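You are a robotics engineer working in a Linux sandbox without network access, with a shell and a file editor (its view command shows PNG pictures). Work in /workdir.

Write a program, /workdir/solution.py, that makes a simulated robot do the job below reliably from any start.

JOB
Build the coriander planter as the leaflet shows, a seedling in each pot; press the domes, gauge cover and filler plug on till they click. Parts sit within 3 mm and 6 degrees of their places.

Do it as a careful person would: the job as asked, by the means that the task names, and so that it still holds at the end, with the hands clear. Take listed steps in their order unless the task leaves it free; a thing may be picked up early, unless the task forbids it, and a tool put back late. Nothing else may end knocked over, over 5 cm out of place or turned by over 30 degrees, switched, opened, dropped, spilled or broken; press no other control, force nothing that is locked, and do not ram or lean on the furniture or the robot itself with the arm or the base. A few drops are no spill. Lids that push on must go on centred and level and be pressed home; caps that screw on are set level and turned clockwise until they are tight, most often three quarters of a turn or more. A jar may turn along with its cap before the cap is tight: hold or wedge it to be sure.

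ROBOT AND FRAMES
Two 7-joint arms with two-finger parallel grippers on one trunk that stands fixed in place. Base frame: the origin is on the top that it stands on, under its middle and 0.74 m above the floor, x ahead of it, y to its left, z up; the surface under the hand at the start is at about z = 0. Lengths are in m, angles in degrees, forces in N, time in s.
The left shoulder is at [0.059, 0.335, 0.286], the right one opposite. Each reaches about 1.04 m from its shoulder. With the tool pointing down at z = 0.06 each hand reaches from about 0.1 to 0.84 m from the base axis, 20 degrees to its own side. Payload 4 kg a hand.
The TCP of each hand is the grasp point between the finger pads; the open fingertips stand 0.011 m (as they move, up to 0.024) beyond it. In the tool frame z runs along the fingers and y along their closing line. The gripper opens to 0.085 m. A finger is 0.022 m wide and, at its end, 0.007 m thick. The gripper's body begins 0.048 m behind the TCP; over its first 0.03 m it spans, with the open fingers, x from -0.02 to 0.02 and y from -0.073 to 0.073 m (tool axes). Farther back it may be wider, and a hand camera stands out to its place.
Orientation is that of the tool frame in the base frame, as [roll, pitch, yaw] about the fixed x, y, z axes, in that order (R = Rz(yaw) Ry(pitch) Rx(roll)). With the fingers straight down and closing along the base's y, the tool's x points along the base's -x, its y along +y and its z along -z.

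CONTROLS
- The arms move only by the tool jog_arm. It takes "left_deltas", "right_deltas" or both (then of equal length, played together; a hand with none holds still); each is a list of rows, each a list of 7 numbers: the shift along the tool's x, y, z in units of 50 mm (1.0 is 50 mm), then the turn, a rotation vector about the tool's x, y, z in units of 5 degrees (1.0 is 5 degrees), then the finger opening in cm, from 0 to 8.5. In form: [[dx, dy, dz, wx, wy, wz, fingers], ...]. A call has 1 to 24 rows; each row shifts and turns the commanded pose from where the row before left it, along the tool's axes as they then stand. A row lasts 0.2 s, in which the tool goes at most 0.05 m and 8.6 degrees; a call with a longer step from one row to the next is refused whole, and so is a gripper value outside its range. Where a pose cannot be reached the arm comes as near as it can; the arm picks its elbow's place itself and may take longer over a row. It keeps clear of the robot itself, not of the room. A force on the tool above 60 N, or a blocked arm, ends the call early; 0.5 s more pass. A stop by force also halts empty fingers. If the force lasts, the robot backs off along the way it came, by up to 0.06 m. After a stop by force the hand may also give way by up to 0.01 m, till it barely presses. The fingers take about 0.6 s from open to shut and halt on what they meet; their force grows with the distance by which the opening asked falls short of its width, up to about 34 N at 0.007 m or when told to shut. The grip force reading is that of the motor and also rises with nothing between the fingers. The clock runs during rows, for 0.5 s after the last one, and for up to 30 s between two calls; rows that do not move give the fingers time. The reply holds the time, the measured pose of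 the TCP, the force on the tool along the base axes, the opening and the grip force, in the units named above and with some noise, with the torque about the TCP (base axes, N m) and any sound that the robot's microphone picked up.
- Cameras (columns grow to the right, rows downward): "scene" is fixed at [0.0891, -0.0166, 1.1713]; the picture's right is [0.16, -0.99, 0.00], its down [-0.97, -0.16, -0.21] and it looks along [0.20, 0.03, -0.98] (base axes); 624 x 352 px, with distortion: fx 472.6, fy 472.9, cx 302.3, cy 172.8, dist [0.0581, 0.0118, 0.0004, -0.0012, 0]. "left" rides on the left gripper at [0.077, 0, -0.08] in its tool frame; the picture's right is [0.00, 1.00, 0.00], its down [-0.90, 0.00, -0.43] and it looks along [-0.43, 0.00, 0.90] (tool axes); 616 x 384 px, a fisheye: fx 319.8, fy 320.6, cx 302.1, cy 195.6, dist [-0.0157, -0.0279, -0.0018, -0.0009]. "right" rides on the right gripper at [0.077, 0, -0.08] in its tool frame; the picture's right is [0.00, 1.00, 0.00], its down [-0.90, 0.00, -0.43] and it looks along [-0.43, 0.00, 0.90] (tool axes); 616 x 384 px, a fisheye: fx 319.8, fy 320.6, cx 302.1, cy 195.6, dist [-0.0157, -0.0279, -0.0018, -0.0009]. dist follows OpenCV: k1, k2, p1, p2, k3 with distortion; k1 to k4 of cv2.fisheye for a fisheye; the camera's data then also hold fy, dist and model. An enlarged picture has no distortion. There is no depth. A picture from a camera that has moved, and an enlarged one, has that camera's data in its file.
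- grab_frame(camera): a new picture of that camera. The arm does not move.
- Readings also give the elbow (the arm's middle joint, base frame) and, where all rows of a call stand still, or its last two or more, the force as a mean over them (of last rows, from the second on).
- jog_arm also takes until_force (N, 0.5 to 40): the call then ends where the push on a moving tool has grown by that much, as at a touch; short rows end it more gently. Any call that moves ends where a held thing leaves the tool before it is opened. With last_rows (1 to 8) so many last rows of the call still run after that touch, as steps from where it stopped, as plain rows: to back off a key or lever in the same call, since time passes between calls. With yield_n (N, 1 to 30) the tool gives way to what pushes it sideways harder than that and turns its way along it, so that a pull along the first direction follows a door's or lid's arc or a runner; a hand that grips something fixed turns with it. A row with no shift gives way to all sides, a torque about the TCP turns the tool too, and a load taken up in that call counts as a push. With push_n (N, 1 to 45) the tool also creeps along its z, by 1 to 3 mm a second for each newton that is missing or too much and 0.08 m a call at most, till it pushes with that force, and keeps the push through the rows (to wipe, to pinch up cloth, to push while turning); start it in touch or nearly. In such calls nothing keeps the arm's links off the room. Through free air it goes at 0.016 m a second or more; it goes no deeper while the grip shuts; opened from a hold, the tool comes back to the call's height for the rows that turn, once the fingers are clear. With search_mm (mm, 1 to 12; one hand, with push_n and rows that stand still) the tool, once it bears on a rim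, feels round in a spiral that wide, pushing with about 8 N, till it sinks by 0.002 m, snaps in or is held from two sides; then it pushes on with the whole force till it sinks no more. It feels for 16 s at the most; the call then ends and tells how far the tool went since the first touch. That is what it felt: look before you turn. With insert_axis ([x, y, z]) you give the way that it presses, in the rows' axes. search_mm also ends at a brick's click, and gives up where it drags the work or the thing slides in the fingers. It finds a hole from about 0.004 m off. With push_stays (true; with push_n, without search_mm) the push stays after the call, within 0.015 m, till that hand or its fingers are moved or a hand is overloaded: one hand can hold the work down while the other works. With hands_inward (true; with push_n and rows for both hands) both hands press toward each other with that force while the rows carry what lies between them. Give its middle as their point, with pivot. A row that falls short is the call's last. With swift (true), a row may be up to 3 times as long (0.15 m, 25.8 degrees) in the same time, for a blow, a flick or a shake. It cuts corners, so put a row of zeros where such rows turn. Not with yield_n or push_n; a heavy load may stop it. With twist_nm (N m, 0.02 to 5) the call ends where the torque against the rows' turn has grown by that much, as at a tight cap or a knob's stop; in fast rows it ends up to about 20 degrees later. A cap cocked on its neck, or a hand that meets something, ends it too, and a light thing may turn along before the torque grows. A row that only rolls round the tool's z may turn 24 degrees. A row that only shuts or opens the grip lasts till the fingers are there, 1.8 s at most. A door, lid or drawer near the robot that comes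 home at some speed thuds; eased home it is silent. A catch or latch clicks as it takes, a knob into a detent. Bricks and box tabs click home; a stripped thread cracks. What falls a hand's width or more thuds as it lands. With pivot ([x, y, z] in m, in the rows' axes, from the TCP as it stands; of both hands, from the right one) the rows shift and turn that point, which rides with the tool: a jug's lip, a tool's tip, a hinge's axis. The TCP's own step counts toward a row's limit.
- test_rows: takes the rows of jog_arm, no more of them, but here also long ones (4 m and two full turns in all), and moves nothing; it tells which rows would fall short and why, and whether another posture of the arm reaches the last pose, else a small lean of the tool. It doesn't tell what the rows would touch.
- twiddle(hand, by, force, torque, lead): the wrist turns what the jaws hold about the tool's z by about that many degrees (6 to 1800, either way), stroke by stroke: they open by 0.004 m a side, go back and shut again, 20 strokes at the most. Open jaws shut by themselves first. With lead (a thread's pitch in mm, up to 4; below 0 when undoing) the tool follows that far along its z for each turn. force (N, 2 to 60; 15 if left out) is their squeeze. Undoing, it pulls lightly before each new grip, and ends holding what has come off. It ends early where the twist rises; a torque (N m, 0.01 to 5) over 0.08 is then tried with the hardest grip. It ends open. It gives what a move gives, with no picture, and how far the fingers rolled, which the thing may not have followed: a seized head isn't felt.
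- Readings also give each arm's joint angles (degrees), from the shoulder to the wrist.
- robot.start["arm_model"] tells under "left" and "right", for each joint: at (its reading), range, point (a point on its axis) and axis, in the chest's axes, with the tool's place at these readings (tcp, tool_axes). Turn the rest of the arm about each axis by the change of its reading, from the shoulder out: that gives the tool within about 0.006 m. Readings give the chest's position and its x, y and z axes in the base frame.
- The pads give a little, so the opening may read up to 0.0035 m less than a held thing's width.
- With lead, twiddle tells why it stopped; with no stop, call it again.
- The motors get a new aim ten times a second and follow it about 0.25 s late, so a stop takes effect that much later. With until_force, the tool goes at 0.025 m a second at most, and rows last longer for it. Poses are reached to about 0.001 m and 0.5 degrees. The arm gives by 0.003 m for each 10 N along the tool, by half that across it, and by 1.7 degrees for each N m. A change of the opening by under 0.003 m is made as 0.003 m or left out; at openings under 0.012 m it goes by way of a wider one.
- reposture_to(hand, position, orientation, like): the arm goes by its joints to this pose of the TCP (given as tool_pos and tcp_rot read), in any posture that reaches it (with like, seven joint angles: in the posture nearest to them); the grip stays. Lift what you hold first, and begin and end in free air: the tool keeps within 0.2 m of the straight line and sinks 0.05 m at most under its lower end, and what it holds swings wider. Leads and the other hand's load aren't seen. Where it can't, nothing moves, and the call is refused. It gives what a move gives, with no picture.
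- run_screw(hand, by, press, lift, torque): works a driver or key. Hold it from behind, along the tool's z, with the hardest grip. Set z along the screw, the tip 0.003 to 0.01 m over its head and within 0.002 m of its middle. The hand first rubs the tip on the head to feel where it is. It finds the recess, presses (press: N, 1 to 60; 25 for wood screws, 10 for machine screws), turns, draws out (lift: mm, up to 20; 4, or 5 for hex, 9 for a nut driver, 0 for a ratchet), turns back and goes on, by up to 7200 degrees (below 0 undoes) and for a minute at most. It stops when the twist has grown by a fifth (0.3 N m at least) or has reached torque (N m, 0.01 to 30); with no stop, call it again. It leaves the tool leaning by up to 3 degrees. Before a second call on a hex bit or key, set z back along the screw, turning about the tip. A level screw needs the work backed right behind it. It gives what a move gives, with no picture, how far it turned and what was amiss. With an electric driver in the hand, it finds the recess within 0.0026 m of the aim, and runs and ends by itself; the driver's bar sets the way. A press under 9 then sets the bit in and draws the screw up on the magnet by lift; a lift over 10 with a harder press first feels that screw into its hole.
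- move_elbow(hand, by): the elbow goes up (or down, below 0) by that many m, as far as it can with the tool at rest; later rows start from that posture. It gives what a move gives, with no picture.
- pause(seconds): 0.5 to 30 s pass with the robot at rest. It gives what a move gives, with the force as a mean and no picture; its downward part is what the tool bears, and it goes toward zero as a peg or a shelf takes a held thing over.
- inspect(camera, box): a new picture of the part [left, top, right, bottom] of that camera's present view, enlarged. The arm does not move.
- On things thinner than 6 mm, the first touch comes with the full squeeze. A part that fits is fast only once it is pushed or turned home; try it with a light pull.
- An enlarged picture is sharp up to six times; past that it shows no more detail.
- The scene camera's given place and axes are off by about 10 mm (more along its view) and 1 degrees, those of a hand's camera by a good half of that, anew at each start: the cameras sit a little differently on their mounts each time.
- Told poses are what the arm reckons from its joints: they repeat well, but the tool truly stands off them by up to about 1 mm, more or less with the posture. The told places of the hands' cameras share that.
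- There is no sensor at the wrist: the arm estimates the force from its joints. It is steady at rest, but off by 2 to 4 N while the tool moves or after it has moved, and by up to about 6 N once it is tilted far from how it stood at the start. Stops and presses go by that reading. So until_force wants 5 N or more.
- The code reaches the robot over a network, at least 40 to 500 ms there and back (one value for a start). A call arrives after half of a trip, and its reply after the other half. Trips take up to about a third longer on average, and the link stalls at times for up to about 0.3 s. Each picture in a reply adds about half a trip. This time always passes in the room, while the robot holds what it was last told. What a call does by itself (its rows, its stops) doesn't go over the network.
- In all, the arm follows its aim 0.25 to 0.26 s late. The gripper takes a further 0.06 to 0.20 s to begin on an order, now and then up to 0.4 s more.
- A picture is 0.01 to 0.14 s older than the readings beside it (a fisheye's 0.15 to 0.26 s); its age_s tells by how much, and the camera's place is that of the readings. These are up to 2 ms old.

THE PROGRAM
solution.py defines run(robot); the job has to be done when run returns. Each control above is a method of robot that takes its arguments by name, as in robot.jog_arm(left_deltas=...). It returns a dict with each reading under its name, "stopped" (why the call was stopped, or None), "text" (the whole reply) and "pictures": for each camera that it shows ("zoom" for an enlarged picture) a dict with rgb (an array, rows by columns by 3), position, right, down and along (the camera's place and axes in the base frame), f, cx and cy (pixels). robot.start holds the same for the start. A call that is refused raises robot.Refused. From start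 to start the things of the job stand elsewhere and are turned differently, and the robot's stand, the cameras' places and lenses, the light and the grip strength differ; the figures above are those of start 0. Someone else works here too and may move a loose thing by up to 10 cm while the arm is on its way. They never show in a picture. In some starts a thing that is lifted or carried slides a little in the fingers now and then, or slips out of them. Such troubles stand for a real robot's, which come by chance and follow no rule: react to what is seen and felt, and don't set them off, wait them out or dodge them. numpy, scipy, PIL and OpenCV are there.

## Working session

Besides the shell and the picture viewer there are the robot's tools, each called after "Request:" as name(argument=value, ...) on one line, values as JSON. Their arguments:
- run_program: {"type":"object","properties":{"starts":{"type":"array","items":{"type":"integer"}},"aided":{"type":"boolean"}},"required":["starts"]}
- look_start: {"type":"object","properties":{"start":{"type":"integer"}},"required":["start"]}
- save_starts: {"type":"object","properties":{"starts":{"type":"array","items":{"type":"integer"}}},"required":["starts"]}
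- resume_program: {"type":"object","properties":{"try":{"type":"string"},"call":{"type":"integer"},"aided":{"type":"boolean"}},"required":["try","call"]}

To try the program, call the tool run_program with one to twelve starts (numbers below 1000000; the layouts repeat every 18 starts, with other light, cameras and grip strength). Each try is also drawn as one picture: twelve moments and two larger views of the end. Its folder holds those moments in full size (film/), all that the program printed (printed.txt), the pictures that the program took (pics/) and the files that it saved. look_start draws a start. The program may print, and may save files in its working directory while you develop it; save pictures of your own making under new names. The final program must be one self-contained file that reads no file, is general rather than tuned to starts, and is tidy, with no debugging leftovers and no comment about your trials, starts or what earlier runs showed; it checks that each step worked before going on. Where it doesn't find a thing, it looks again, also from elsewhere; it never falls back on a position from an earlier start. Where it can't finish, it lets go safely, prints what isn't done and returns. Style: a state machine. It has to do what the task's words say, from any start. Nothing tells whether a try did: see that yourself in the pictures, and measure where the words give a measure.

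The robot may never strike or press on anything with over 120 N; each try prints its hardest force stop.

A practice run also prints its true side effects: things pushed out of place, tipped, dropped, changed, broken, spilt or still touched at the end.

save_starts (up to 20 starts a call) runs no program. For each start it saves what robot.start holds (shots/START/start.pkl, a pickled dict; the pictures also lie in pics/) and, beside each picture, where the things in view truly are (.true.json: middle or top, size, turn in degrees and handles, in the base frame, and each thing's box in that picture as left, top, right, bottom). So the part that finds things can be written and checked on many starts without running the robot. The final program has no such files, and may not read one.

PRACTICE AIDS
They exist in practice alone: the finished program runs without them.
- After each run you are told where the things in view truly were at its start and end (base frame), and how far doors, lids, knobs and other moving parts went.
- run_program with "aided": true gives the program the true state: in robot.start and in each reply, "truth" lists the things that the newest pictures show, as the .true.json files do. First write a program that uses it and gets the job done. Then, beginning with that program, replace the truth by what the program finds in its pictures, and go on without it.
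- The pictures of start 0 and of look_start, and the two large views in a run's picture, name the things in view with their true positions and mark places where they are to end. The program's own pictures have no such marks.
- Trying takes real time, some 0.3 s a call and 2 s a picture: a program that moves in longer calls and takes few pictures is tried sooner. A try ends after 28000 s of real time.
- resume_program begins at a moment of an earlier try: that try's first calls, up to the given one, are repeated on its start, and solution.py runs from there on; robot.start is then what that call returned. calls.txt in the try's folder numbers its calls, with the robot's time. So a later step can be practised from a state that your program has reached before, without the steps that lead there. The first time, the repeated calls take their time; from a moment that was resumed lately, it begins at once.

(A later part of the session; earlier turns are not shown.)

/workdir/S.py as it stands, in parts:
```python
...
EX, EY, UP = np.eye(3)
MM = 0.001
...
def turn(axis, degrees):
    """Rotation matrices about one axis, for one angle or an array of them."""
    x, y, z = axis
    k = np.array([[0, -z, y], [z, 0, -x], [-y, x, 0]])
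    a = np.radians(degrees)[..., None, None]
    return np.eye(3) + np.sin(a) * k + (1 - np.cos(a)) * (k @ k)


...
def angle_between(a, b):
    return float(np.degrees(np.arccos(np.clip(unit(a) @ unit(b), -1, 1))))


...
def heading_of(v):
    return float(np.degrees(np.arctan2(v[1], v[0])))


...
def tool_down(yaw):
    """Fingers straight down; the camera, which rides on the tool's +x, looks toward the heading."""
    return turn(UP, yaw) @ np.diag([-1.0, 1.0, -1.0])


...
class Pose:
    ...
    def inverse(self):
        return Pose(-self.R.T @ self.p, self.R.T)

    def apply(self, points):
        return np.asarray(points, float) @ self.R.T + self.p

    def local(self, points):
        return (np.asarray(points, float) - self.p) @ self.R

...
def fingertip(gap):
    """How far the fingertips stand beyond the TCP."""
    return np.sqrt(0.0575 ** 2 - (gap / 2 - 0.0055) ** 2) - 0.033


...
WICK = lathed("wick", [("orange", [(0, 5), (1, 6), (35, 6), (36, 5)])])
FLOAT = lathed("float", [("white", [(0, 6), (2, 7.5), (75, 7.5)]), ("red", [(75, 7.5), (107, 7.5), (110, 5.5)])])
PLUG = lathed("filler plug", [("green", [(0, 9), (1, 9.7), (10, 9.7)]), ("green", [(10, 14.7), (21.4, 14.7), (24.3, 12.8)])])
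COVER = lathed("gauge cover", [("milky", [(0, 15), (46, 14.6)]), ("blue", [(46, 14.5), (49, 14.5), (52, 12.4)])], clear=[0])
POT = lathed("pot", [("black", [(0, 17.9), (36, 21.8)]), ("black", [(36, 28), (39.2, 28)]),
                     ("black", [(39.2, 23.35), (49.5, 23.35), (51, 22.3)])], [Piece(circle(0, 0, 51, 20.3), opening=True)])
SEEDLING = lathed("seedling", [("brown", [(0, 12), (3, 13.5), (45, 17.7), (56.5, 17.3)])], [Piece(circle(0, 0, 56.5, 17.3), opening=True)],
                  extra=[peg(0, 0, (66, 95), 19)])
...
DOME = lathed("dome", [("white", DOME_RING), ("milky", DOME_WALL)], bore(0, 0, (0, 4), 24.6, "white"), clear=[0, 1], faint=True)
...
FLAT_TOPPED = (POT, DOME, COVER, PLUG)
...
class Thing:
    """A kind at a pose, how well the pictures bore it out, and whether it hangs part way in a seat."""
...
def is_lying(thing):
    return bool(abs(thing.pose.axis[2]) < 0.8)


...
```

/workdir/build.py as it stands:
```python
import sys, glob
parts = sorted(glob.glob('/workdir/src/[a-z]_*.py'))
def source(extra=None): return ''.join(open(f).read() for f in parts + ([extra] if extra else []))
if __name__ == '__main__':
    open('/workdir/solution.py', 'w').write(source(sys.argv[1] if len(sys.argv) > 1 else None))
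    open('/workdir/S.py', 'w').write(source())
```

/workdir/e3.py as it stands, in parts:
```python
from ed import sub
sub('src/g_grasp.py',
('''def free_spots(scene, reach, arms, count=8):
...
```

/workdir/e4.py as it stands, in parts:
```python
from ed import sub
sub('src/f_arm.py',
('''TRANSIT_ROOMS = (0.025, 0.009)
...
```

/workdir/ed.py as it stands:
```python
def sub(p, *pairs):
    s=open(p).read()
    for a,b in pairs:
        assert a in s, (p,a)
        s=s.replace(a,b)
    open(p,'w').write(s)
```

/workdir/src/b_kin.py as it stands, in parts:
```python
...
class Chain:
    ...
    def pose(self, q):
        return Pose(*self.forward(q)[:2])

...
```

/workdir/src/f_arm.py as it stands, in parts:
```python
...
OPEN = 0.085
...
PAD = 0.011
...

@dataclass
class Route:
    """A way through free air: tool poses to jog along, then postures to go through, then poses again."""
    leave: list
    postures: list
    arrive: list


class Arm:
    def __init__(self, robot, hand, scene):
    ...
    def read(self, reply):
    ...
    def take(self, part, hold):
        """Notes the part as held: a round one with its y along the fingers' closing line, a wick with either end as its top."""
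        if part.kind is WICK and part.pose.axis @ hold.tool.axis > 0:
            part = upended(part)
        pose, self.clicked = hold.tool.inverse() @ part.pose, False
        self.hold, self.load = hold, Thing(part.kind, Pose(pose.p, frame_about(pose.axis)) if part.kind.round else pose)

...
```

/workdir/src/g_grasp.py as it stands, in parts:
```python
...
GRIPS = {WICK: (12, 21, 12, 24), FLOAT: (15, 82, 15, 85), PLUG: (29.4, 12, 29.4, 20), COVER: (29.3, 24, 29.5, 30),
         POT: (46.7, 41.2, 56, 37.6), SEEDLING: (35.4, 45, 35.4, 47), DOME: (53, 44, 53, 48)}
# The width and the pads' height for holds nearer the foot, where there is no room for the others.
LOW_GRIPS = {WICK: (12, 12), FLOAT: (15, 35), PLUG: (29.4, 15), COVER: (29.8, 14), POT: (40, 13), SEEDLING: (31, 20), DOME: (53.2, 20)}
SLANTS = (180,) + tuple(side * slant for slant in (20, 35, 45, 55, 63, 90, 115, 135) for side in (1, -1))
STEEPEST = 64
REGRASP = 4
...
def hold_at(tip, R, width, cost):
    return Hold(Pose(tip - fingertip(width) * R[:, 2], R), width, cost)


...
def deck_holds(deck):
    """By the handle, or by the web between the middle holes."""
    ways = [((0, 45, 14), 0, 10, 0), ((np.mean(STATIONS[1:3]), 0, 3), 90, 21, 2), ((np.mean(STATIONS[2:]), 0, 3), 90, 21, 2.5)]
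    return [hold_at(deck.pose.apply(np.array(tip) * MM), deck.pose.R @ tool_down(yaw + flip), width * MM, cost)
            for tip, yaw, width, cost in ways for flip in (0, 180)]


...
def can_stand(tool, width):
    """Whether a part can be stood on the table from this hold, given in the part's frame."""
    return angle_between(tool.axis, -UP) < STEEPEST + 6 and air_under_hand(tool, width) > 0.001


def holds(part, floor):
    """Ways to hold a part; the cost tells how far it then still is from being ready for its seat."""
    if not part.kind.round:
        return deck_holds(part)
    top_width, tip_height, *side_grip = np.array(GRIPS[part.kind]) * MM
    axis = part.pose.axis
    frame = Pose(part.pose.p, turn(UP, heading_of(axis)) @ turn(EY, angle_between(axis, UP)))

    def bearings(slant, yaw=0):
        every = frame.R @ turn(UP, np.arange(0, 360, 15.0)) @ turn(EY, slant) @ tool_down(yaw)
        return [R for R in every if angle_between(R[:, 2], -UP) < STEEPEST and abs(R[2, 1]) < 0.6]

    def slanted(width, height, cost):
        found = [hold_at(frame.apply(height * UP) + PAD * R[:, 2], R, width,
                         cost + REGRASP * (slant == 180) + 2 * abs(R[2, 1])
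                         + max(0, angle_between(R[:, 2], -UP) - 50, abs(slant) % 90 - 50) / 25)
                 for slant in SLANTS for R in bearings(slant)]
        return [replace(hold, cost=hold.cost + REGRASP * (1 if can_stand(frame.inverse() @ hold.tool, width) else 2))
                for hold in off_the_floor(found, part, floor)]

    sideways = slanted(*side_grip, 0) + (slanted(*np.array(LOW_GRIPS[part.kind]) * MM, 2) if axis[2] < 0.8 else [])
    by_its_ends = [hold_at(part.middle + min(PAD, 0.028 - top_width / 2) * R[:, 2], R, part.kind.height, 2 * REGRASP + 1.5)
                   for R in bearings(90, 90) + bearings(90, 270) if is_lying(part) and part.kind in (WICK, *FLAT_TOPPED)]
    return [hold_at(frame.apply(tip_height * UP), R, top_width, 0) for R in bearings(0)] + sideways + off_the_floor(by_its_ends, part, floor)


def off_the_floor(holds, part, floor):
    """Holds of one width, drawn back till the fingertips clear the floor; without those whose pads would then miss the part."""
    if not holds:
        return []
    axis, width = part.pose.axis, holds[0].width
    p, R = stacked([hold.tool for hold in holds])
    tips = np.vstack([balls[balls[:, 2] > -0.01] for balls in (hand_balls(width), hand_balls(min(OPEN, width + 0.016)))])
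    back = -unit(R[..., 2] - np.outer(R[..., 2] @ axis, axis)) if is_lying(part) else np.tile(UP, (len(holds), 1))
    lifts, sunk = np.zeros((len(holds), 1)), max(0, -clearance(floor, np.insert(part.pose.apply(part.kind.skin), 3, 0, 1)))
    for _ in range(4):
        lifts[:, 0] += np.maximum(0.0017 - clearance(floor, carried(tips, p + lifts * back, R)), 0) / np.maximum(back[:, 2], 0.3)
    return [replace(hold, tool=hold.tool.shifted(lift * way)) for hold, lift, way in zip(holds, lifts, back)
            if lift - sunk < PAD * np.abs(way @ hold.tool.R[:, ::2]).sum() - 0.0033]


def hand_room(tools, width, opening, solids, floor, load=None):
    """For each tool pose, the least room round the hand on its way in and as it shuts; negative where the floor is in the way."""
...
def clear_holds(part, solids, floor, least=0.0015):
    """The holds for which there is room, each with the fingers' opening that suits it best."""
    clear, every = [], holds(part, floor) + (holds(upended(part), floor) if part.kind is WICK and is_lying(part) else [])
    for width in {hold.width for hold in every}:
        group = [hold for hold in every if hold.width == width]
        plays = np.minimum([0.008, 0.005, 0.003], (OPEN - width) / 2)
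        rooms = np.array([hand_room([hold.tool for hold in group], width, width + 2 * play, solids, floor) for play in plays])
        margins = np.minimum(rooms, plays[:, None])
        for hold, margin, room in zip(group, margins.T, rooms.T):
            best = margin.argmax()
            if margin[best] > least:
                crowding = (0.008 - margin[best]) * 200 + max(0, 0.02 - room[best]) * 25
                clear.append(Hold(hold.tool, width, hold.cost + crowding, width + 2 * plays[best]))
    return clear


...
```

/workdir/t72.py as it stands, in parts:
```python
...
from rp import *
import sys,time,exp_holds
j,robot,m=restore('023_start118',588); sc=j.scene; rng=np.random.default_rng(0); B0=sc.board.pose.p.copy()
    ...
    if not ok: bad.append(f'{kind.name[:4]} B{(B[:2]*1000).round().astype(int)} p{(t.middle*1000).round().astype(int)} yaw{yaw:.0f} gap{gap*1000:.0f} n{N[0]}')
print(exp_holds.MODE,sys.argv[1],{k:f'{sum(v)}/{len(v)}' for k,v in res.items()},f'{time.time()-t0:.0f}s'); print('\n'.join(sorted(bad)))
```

```bash
cd /workdir && python3 - <<'EOF'
s=open('src/g_grasp.py').read()
a=s.index('def holds(part, floor):'); b=s.index('def off_the_floor')
s=s[:a]+'''def approaches(part, slant, yaw=0):
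    """The tool's axes all round a part, slanted so far from its axis, that are steep and level enough."""
    every = own_frame(part).R @ turn(UP, np.arange(0, 360, 15.0)) @ turn(EY, slant) @ tool_down(yaw)
    return every[(every[:, 2, 2] < -np.cos(np.radians(STEEPEST))) & (np.abs(every[:, 2, 1]) < 0.6)]


def own_frame(part):
    axis = part.pose.axis
    return Pose(part.pose.p, turn(UP, heading_of(axis)) @ turn(EY, angle_between(axis, UP)))


def slanted_holds(part, width, height, floor, cost):
    """Holds with the pads at that height on the part, from which it has to be set down and taken again."""
    found = [hold_at(part.pose.apply(height * UP) + PAD * R[:, 2], R, width,
                     cost + REGRASP * (slant == 180) + 2 * abs(R[2, 1]) + max(0, angle_between(R[:, 2], -UP) - 50, abs(slant) % 90 - 50) / 25)
             for slant in SLANTS for R in approaches(part, slant)]
    return [replace(hold, cost=hold.cost + REGRASP * (1 if can_stand(own_frame(part).inverse() @ hold.tool, width) else 2))
            for hold in off_the_floor(found, part, floor)]


def skewed_holds(part, width, height, floor):
    """Holds that meet a lying part askew and turn it as the fingers shut."""
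    found, centre, skin = [], part.pose.apply(height * UP), part.pose.apply(part.kind.skin)
    for skew in (20, -20, 40, -40):
        twist = Pose(centre - turn(UP, skew) @ centre, turn(UP, skew))
        for hold in slanted_holds(Thing(part.kind, twist @ part.pose), width, height, floor, 6 + abs(skew) / 20):
            x, y, z = hold.tool.local(skin).T
            span = 2 * np.abs(y[(np.abs(x) < PAD + 0.004) & (z < fingertip(width) + 0.004)]).max(initial=width / 2)
            found.append(replace(hold, twist=twist, opening=np.ceil(span / 0.004) * 0.004))
    return found


def holds(part, floor):
    """Ways to hold a part; the cost tells how far it then still is from being ready for its seat."""
    if not part.kind.round:
        return deck_holds(part)
    top_width, tip_height, *side_grip = np.array(GRIPS[part.kind]) * MM
    spare_grips = np.array(SPARE_GRIPS[part.kind]) * MM
    found = [hold_at(part.pose.apply(tip_height * UP), R, top_width, 0) for R in approaches(part, 0)] + slanted_holds(part, *side_grip, floor, 0)
    for cost, grip in enumerate(spare_grips if part.pose.axis[2] < 0.8 else []):
        found += slanted_holds(part, *grip, floor, 2 + 2 * cost)
    for grip in [side_grip, spare_grips[0]] * is_lying(part):
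        found += skewed_holds(part, *grip, floor)
    if is_lying(part) and part.kind in (WICK, *FLAT_TOPPED):
        by_its_ends = [hold_at(part.middle + min(PAD, 0.028 - top_width / 2) * R[:, 2], R, part.kind.height, 2 * REGRASP + 1.5)
                       for yaw in (90, 270) for R in approaches(part, 90, yaw)]
        found += off_the_floor(by_its_ends, part, floor)
    return found


'''+s[b:]
open('src/g_grasp.py','w').write(s)
from ed import sub
sub('src/g_grasp.py',
('''# The width and the pads' height for holds nearer the foot, where there is no room for the others.
LOW_GRIPS = {WICK: (12, 12), FLOAT: (15, 35), PLUG: (29.4, 15), COVER: (29.8, 14), POT: (40, 13), SEEDLING: (31, 20), DOME: (53.2, 20)}
''','''# The width and the pads' height for holds nearer the ends, where there is no room for the others.
SPARE_GRIPS = {WICK: [(12, 12), (12, 32)], FLOAT: [(15, 35), (15, 10), (15, 102)], PLUG: [(29.4, 15)], COVER: [(29.8, 14), (29.3, 45), (30, 4)],
               POT: [(40, 13), (38, 4)], SEEDLING: [(31, 20), (28.5, 7)], DOME: [(53.2, 20), (52, 64)]}
'''),
('''@dataclass
class Hold:
    """A tool pose that takes a part, the part's width there, and how far the fingers open for it."""
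    tool: Pose
    width: float
    cost: float
    opening: float = OPEN
''','''@dataclass
class Hold:
    """A tool pose that takes a part, the part's width there, how far the fingers open for it, and how it turns as they shut."""
    tool: Pose
    width: float
    cost: float
    opening: float
    twist: Pose
'''),
('''R), width, cost)
''','''R), width, cost, width, Pose(np.zeros(3), np.eye(3)))
'''),
('''    for width in {hold.width for hold in every}:
        group = [hold for hold in every if hold.width == width]
        plays = np.minimum([0.008, 0.005, 0.003], (OPEN - width) / 2)
        rooms = np.array([hand_room([hold.tool for hold in group], width, width + 2 * play, solids, floor) for play in plays])
''','''    for width, span in {(hold.width, hold.opening) for hold in every if hold.opening < OPEN}:
        group = [hold for hold in every if (hold.width, hold.opening) == (width, span)]
        plays = np.minimum([0.008, 0.005, 0.003], (OPEN - span) / 2)
        rooms = np.array([hand_room([hold.tool for hold in group], width, span + 2 * play, solids, floor) for play in plays])
'''),
('''clear.append(Hold(hold.tool, width, hold.cost + crowding, width + 2 * plays[best]))''','''clear.append(replace(hold, cost=hold.cost + crowding, opening=span + 2 * plays[best]))'''))
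sub('src/f_arm.py',('''hold.tool.inverse() @ part.pose, False''','''hold.tool.inverse() @ hold.twist @ part.pose, False'''))
EOF
python3 build.py x_debug.py; sed -i 's/^import sys,time,exp_holds$/import sys,time/; s/exp_holds.MODE,//' t72.py
export OMP_NUM_THREADS=1; ( (for c in "l 60" "k 60"; do timeout 280 python3 t72.py $c ; done) > tmp/p1.txt 2>&1 &  (for c in "r 80" "w 80"; do timeout 280 python3 t72.py $c ; done) > tmp/p2.txt 2>&1; wait); cat tmp/p1.txt tmp/p2.txt
```

```text
l {'seedling': '30/30', 'pot': '30/30'} 103s

k {'wick': '24/30', 'filler plug': '28/30'} 122s
fill B[309  15] p[ 121 -361   14] yaw174 gap6 n0
fill B[309 -35] p[  95 -273   14] yaw187 gap2 n0
wick B[ 309 -135] p[  93 -381    6] yaw190 gap3 n0
wick B[ 359 -135] p[ 146 -297    6] yaw175 gap26 n5
wick B[ 359 -135] p[ 161 -318    6] yaw186 gap37 n7
wick B[309 -35] p[ 109 -380    6] yaw176 gap6 n0
wick B[309 -85] p[  87 -269    6] yaw179 gap9 n0
wick B[309 -85] p[ 116 -235    6] yaw190 gap48 n1
r {'dome': '35/40', 'gauge cover': '33/40'} 179s
dome B[ 309 -135] p[  94 -260   26] yaw141 gap3 n0
dome B[ 309 -135] p[ 131 -270   35] yaw149 gap5 n0
dome B[ 309 -135] p[ 134 -357   37] yaw81 gap4 n0
dome B[ 359 -135] p[  67 -413   27] yaw4 gap10 n4
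dome B[309  15] p[  46 -423   27] yaw353 gap20 n10
gaug B[ 309 -135] p[ 133 -302   24] yaw180 gap3 n4
gaug B[ 309 -135] p[ 136 -327   25] yaw227 gap3 n1
gaug B[ 359 -135] p[ 112 -376   14] yaw251 gap2 n0
gaug B[309 -85] p[  45 -414   14] yaw41 gap11 n64
gaug B[309 -85] p[  82 -271   14] yaw340 gap1 n0
gaug B[309 -85] p[ 104 -263   14] yaw166 gap15 n0
gaug B[359 -35] p[ 123 -361   14] yaw268 gap2 n0
w {'dome': '40/40', 'gauge cover': '40/40'} 248s
```

```bash
cd /workdir && ls && wc -l src/*.py && ls runs | tail -20 && cat build.py && cat x_debug.py
```

```text
S.py
S_old1.py
build.py
cal1.py
cal5.pkl
crop.py
dims.py
dome_stats.py
dome_stats2.py
e1.py
e2.py
e3.py
e4.py
ed.py
exp_holds.py
explore1.py
fake.py
ih.py
inhand.py
kin0.py
ld.py
lg.sh
lib0.py
m1.py
m2.py
m3.py
m4.py
mont.py
off.py
ov.py
pics
plan_test.py
pool.pkl
room.py
rp.py
runs
scenes
shots
slips.py
solution.py
src
src_old1
src_old2
src_old3
src_old4
src_old5
src_old6
src_old7
start0
sv.py
t1.py
t10.py
t11.py
t12.py
t13.py
t14.py
t15.py
t16.py
t17.py
t18.py
t19.py
t2.py
t20.py
t21.py
t22.py
t23.py
t24.py
t25.py
t26.py
t27.py
t28.py
t3.py
t30.py
t31.py
t32.py
t33.py
t34.py
t35.py
t36.py
t37.py
t38.py
t39.py
t4.py
t40.py
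t41.py
t42.py
t43.py
t44.py
t45.py
t46.py
t47.py
t48.py
t49.py
t5.py
t50.py
t51.py
t52.py
t53.py
t54.py
t55.py
t56.py
t57.py
t58.py
t59.py
t6.py
t60.py
t61.py
t62.py
t63.py
t64.py
t65.py
t66.py
t67.py
t68.py
t69.py
t7.py
t70.py
t71.py
t72.py
t8.py
t9.py
tmp
top.py
x_debug.py
x_probe.py
x_probe2.py
x_probe3.py
x_short.txt
x_survey.py
   112 src/a_geom.py
    96 src/b_kin.py
   118 src/c_shapes.py
   231 src/d_kinds.py
   293 src/e_vision.py
   204 src/e_x_find.py
   444 src/f_arm.py
   182 src/g_grasp.py
   435 src/h_job.py
  2115 total
022_start85
022_start86
022_start87
022_start88
022_start89
023_start103
023_start106
023_start118
023_start90
023_start91
023_start92
023_start93
023_start94
023_start95
023_start96
023_start97
023_start99
024_start94
025_start0
025_start1
import sys, glob
parts = sorted(glob.glob('/workdir/src/[a-z]_*.py'))
def source(extra=None): return ''.join(open(f).read() for f in parts + ([extra] if extra else []))
if __name__ == '__main__':
    open('/workdir/solution.py', 'w').write(source(sys.argv[1] if len(sys.argv) > 1 else None))
    open('/workdir/S.py', 'w').write(source())

# ---- debugging hooks
import time, pickle, traceback, sys as _sys
_LOG = open('log.txt', 'w')
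_T0 = time.process_time(); _N = [0]; _J = []
def log(*a):
    j = _J[0] if _J else None
    print(f"[{max(x.reply['time_s'] for x in j.arms) if j else 0:6.1f} c{_N[0]} cpu{time.process_time()-_T0:.0f}]", *a, file=_LOG, flush=True)
def mm(v): return np.round(np.asarray(v)*1000, 1).tolist()
def desc(t): return f"{t.kind.name}@{np.round(t.middle*1000).astype(int).tolist()} ax{np.round(t.pose.axis,2).tolist()} b{t.belief:.2f}"
class _Robot:
    def __init__(s, r): s.r = r; s.start = r.start; s.Refused = r.Refused; s.pics = []
    def __getattr__(s, name):
        def call(**kw):
            _N[0] += 1
            try: rep = getattr(s.r, name)(**kw)
            except s.Refused as e:
                _N[0] -= 1; log('REFUSED', name, str(e)[:500], {k: np.round(v, 3).tolist() for k, v in kw.items() if k in ('like', 'position', 'orientation')}, [a.q.tolist() for a in _J[0].arms]); raise
            opts = {k: v for k, v in kw.items() if not k.endswith('deltas') and k not in ('like','position','orientation','box','camera')}
            h = 'left' if 'left_deltas' in kw else 'right' if 'right_deltas' in kw else kw.get('hand')
            if name == 'inspect': s.pics.append(_N[0])
            extra = [l for l in rep['text'].split('\n') if not l.startswith(('head pan', 'hardest press', 'stops so far', 'left_', 'right_', 'time_s', 'chest', 'Picture', 'pictures', 'left joints', 'right joints'))] if name != 'inspect' else ''
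            extra = [l.replace('the force on the tool changed by as much as was asked', 'touch').split('; the commanded pose')[0] for l in extra]
            if h and h+'_tool_pos' in rep and (opts or rep['stopped'] or extra or np.linalg.norm(rep[h+'_contact_force']) > 7 or _STATE[0] in ('INSERT', 'PRESS')):
                log('   ', name, opts, mm(rep[h+'_tool_pos']), 'F', rep[h+'_contact_force'], 'gap', rep[h+'_finger_gap'], ' | '.join(extra)[:400])
            elif name == 'test_rows' and 'fall short' in rep['text']: log('   ', rep['text'][:300])
            return rep
        return call
def overlay(view, things, name, solids=()):
    im = np.clip((view.image[:, :, ::-1]-10)*max(1, 110/view.image.mean()), 0, 255).astype(np.uint8).copy()
    for k, t in enumerate(things):
        P = t.pose.apply(outline(t.kind, t.pose.local(view.camera.p), 100 if t.kind.round else 300)[0])
        for u, v in view.project(P[~hidden(view.blockers+list(solids), P, view.camera.p)]):
            if abs(u) < 3000 and abs(v) < 3000: cv2.circle(im, (int(u*8), int(v*8)), 7, [(0,0,255),(255,0,255),(0,255,255)][k%3], -1, cv2.LINE_AA, 3)
    cv2.imwrite(f'o{_N[0]:03d}_{name}.jpg', im, [cv2.IMWRITE_JPEG_QUALITY, 88])
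def _wrap(cls, name, after=None, before=None):
    f = getattr(cls, name)
    def g(self, *a, **k):
        if before: before(self, *a)
        try: r = f(self, *a, **k)
        except Setback as e:
            if name in [s.name.lower() for s in State] and not hasattr(e, 'told'): log('SETBACK', name, e); e.told = 1
            raise
        if after: after(self, r, *a)
        return r
    setattr(cls, name, g)
_STATE = ['']
for _s in State:
    if hasattr(Job, _s.name.lower()): _wrap(Job, _s.name.lower(), before=lambda j, n=_s.name: _STATE.__setitem__(0, n) or log(n, j.arm.hand, (desc(j.part) if n in ('APPROACH','REACH') else '')))
def _scene(j): return dict(leaflet=(j.scene.leaflet.pose.p, j.scene.leaflet.pose.R), board=(j.scene.board.pose.p, j.scene.board.pose.R), fitted=[(s.part.pose.p, s.part.pose.R) if s.part else None for s in j.scene.seats],
    loose=[(t.kind.name, t.pose.p, t.pose.R, t.belief) for t in j.scene.loose], cor={a.hand: a.correction for a in j.arms}, q={a.hand: a.q for a in j.arms})
def _dump(j): pickle.dump(_scene(j), open(f'scene{_N[0]:03d}.pkl', 'wb'))
_wrap(Job, 'survey', lambda j, r: (_dump(j), log('\n  '.join(desc(t) for t in [j.scene.board, j.scene.leaflet, j.scene.seats[0].part]+sorted(j.scene.loose, key=lambda t: t.kind.name)), [(mm(a.correction[:3]), np.degrees(a.correction[3:]).round(2).tolist()) for a in j.arms])))
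_wrap(Job, 'look_round', lambda j, r, *a: overlay(j.views[0], [t for t in j.scene.loose if j.views[0].frames(t.middle)], 'look'))
_wrap(Job, 'grasp', lambda j, r: j.arm.load and log('    held', desc(j.part), 'gap', mm(j.arm.gap), 'w', mm(j.arm.hold.width), 'open', mm(j.arm.hold.opening), f'cost {j.arm.hold.cost:.1f} tilt {angle_between(j.arm.pose.axis,-UP):.0f} slant {angle_between(j.arm.load.pose.axis,-UP):.0f}', 'foot', mm(j.arm.load.pose.p), 'ax', j.arm.load.pose.axis.round(3)))
_SUP = []
_support = support
def support(t, views, solids=(), contrast=0):
    r = _support(t, views, solids, contrast); _SUP.append((t, r)); del _SUP[:-70]; return r
def _inhand(a, r, v, *x):
    j = _J[0]; n = 1 if a.load.belief > SURE and _SUP[-1][1][0] == a.load.belief else len(x[1] if len(x)>1 else SLIDES)
    log('    in hand foot', mm(a.load.pose.p), 'ax', a.load.pose.axis.round(3), f'b{a.load.belief:.2f}', ' '.join(f'{s[1][0]*100:.0f}' for s in _SUP[-n:][:5]) if n > 1 else '')
    overlay(v, [a.held()]+([j.seat.host.part] if j.seat and j.seat.host.part else []), 'hand')
_wrap(Arm, 'measure_load', _inhand)
_wrap(Job, 'aim', lambda j, r, *a: log('    aim', desc(j.part), f'all {_SUP[-1][0].belief:.2f} close {_SUP[-1][1][0]:.2f}/{_SUP[-1][1][1]:.1f}', '' if r else 'REPLAN'))
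_wrap(Job, 'locate_seat', lambda j, r, *a: log('    seat', mm(j.seat.pose().p), f'yaw {heading_of(j.scene.carrier().pose.R[:,0]):.2f} b{r:.2f}'))
_wrap(Arm, 'let_go', before=lambda a, *x: log('    let go', mm(a.held().pose.p), 'rel seat', mm(_J[0].seat.pose().local(a.held().pose.p)), 'clicked' if a.clicked else ''))
def _home(j, r, seat, views):
    t, b = _SUP[-1]; log('    check', t.kind.name, mm(seat.pose().local(t.pose.p)), f'tilt {angle_between(t.pose.axis,UP):.1f} b{b[0]:.2f}/{b[1]:.1f}', 'ok' if r else 'BAD')
    overlay(views[0], [t], 'check')
_wrap(Job, 'is_home', _home)
_wrap(Job, 'try_again', before=lambda j, t: log('AGAIN', t, f'{j.height():.1f}'))
_follow = Arm.follow
def _fol(a, poses):
    if poses: q = a.chain.follow(a.q, poses)[0][-1]
    try: _follow(a, poses)
    finally:
        if poses:
            e0, e1 = a.chain.forward(q)[3][3], a.chain.forward(a.q)[3][3]
            room = clearance(a.scene.walls(), a.link_balls(a.q), 0.3)
            if np.linalg.norm(e0-e1) > 0.02 or room < 0.012: log('    elbow off', mm(e1-e0), 'room', mm(room), a.q.tolist())
Arm.follow = _fol
_META = []
def _snap(a, v, *x):
    _META.append(dict(call=_N[0], hand=a.hand, pose=(a.pose.p, a.pose.R), gap=a.gap, q={b.hand: b.q for b in (a, a.other)}, cor=a.correction.copy(), state=_STATE[0],
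        load=a.load and (a.load.kind.name, a.load.pose.p, a.load.pose.R), scene=a.scene.board and _scene(_J[0]), seat=_J[0].seat and a.scene.seats.index(_J[0].seat)))
    pickle.dump(_META, open('views.pkl', 'wb'))
_wrap(Arm, 'snap', _snap)
MOST_SETBACKS, MOST_SWEEPS = 20, 2
_wrap(Arm, 'fingers', lambda a, r, o: o == 0 and log('    shut', mm(a.gap), a.reply[a.hand+'_gripper_force']))
def run(robot):
    pickle.dump(dict(robot.start), open('start.pkl', 'wb'))
    j = Job(_Robot(robot)); _J.append(j)
    try: j.run()
    except Exception: log(traceback.format_exc()); print(traceback.format_exc()[-600:])
    log('END setbacks', j.setbacks)
```

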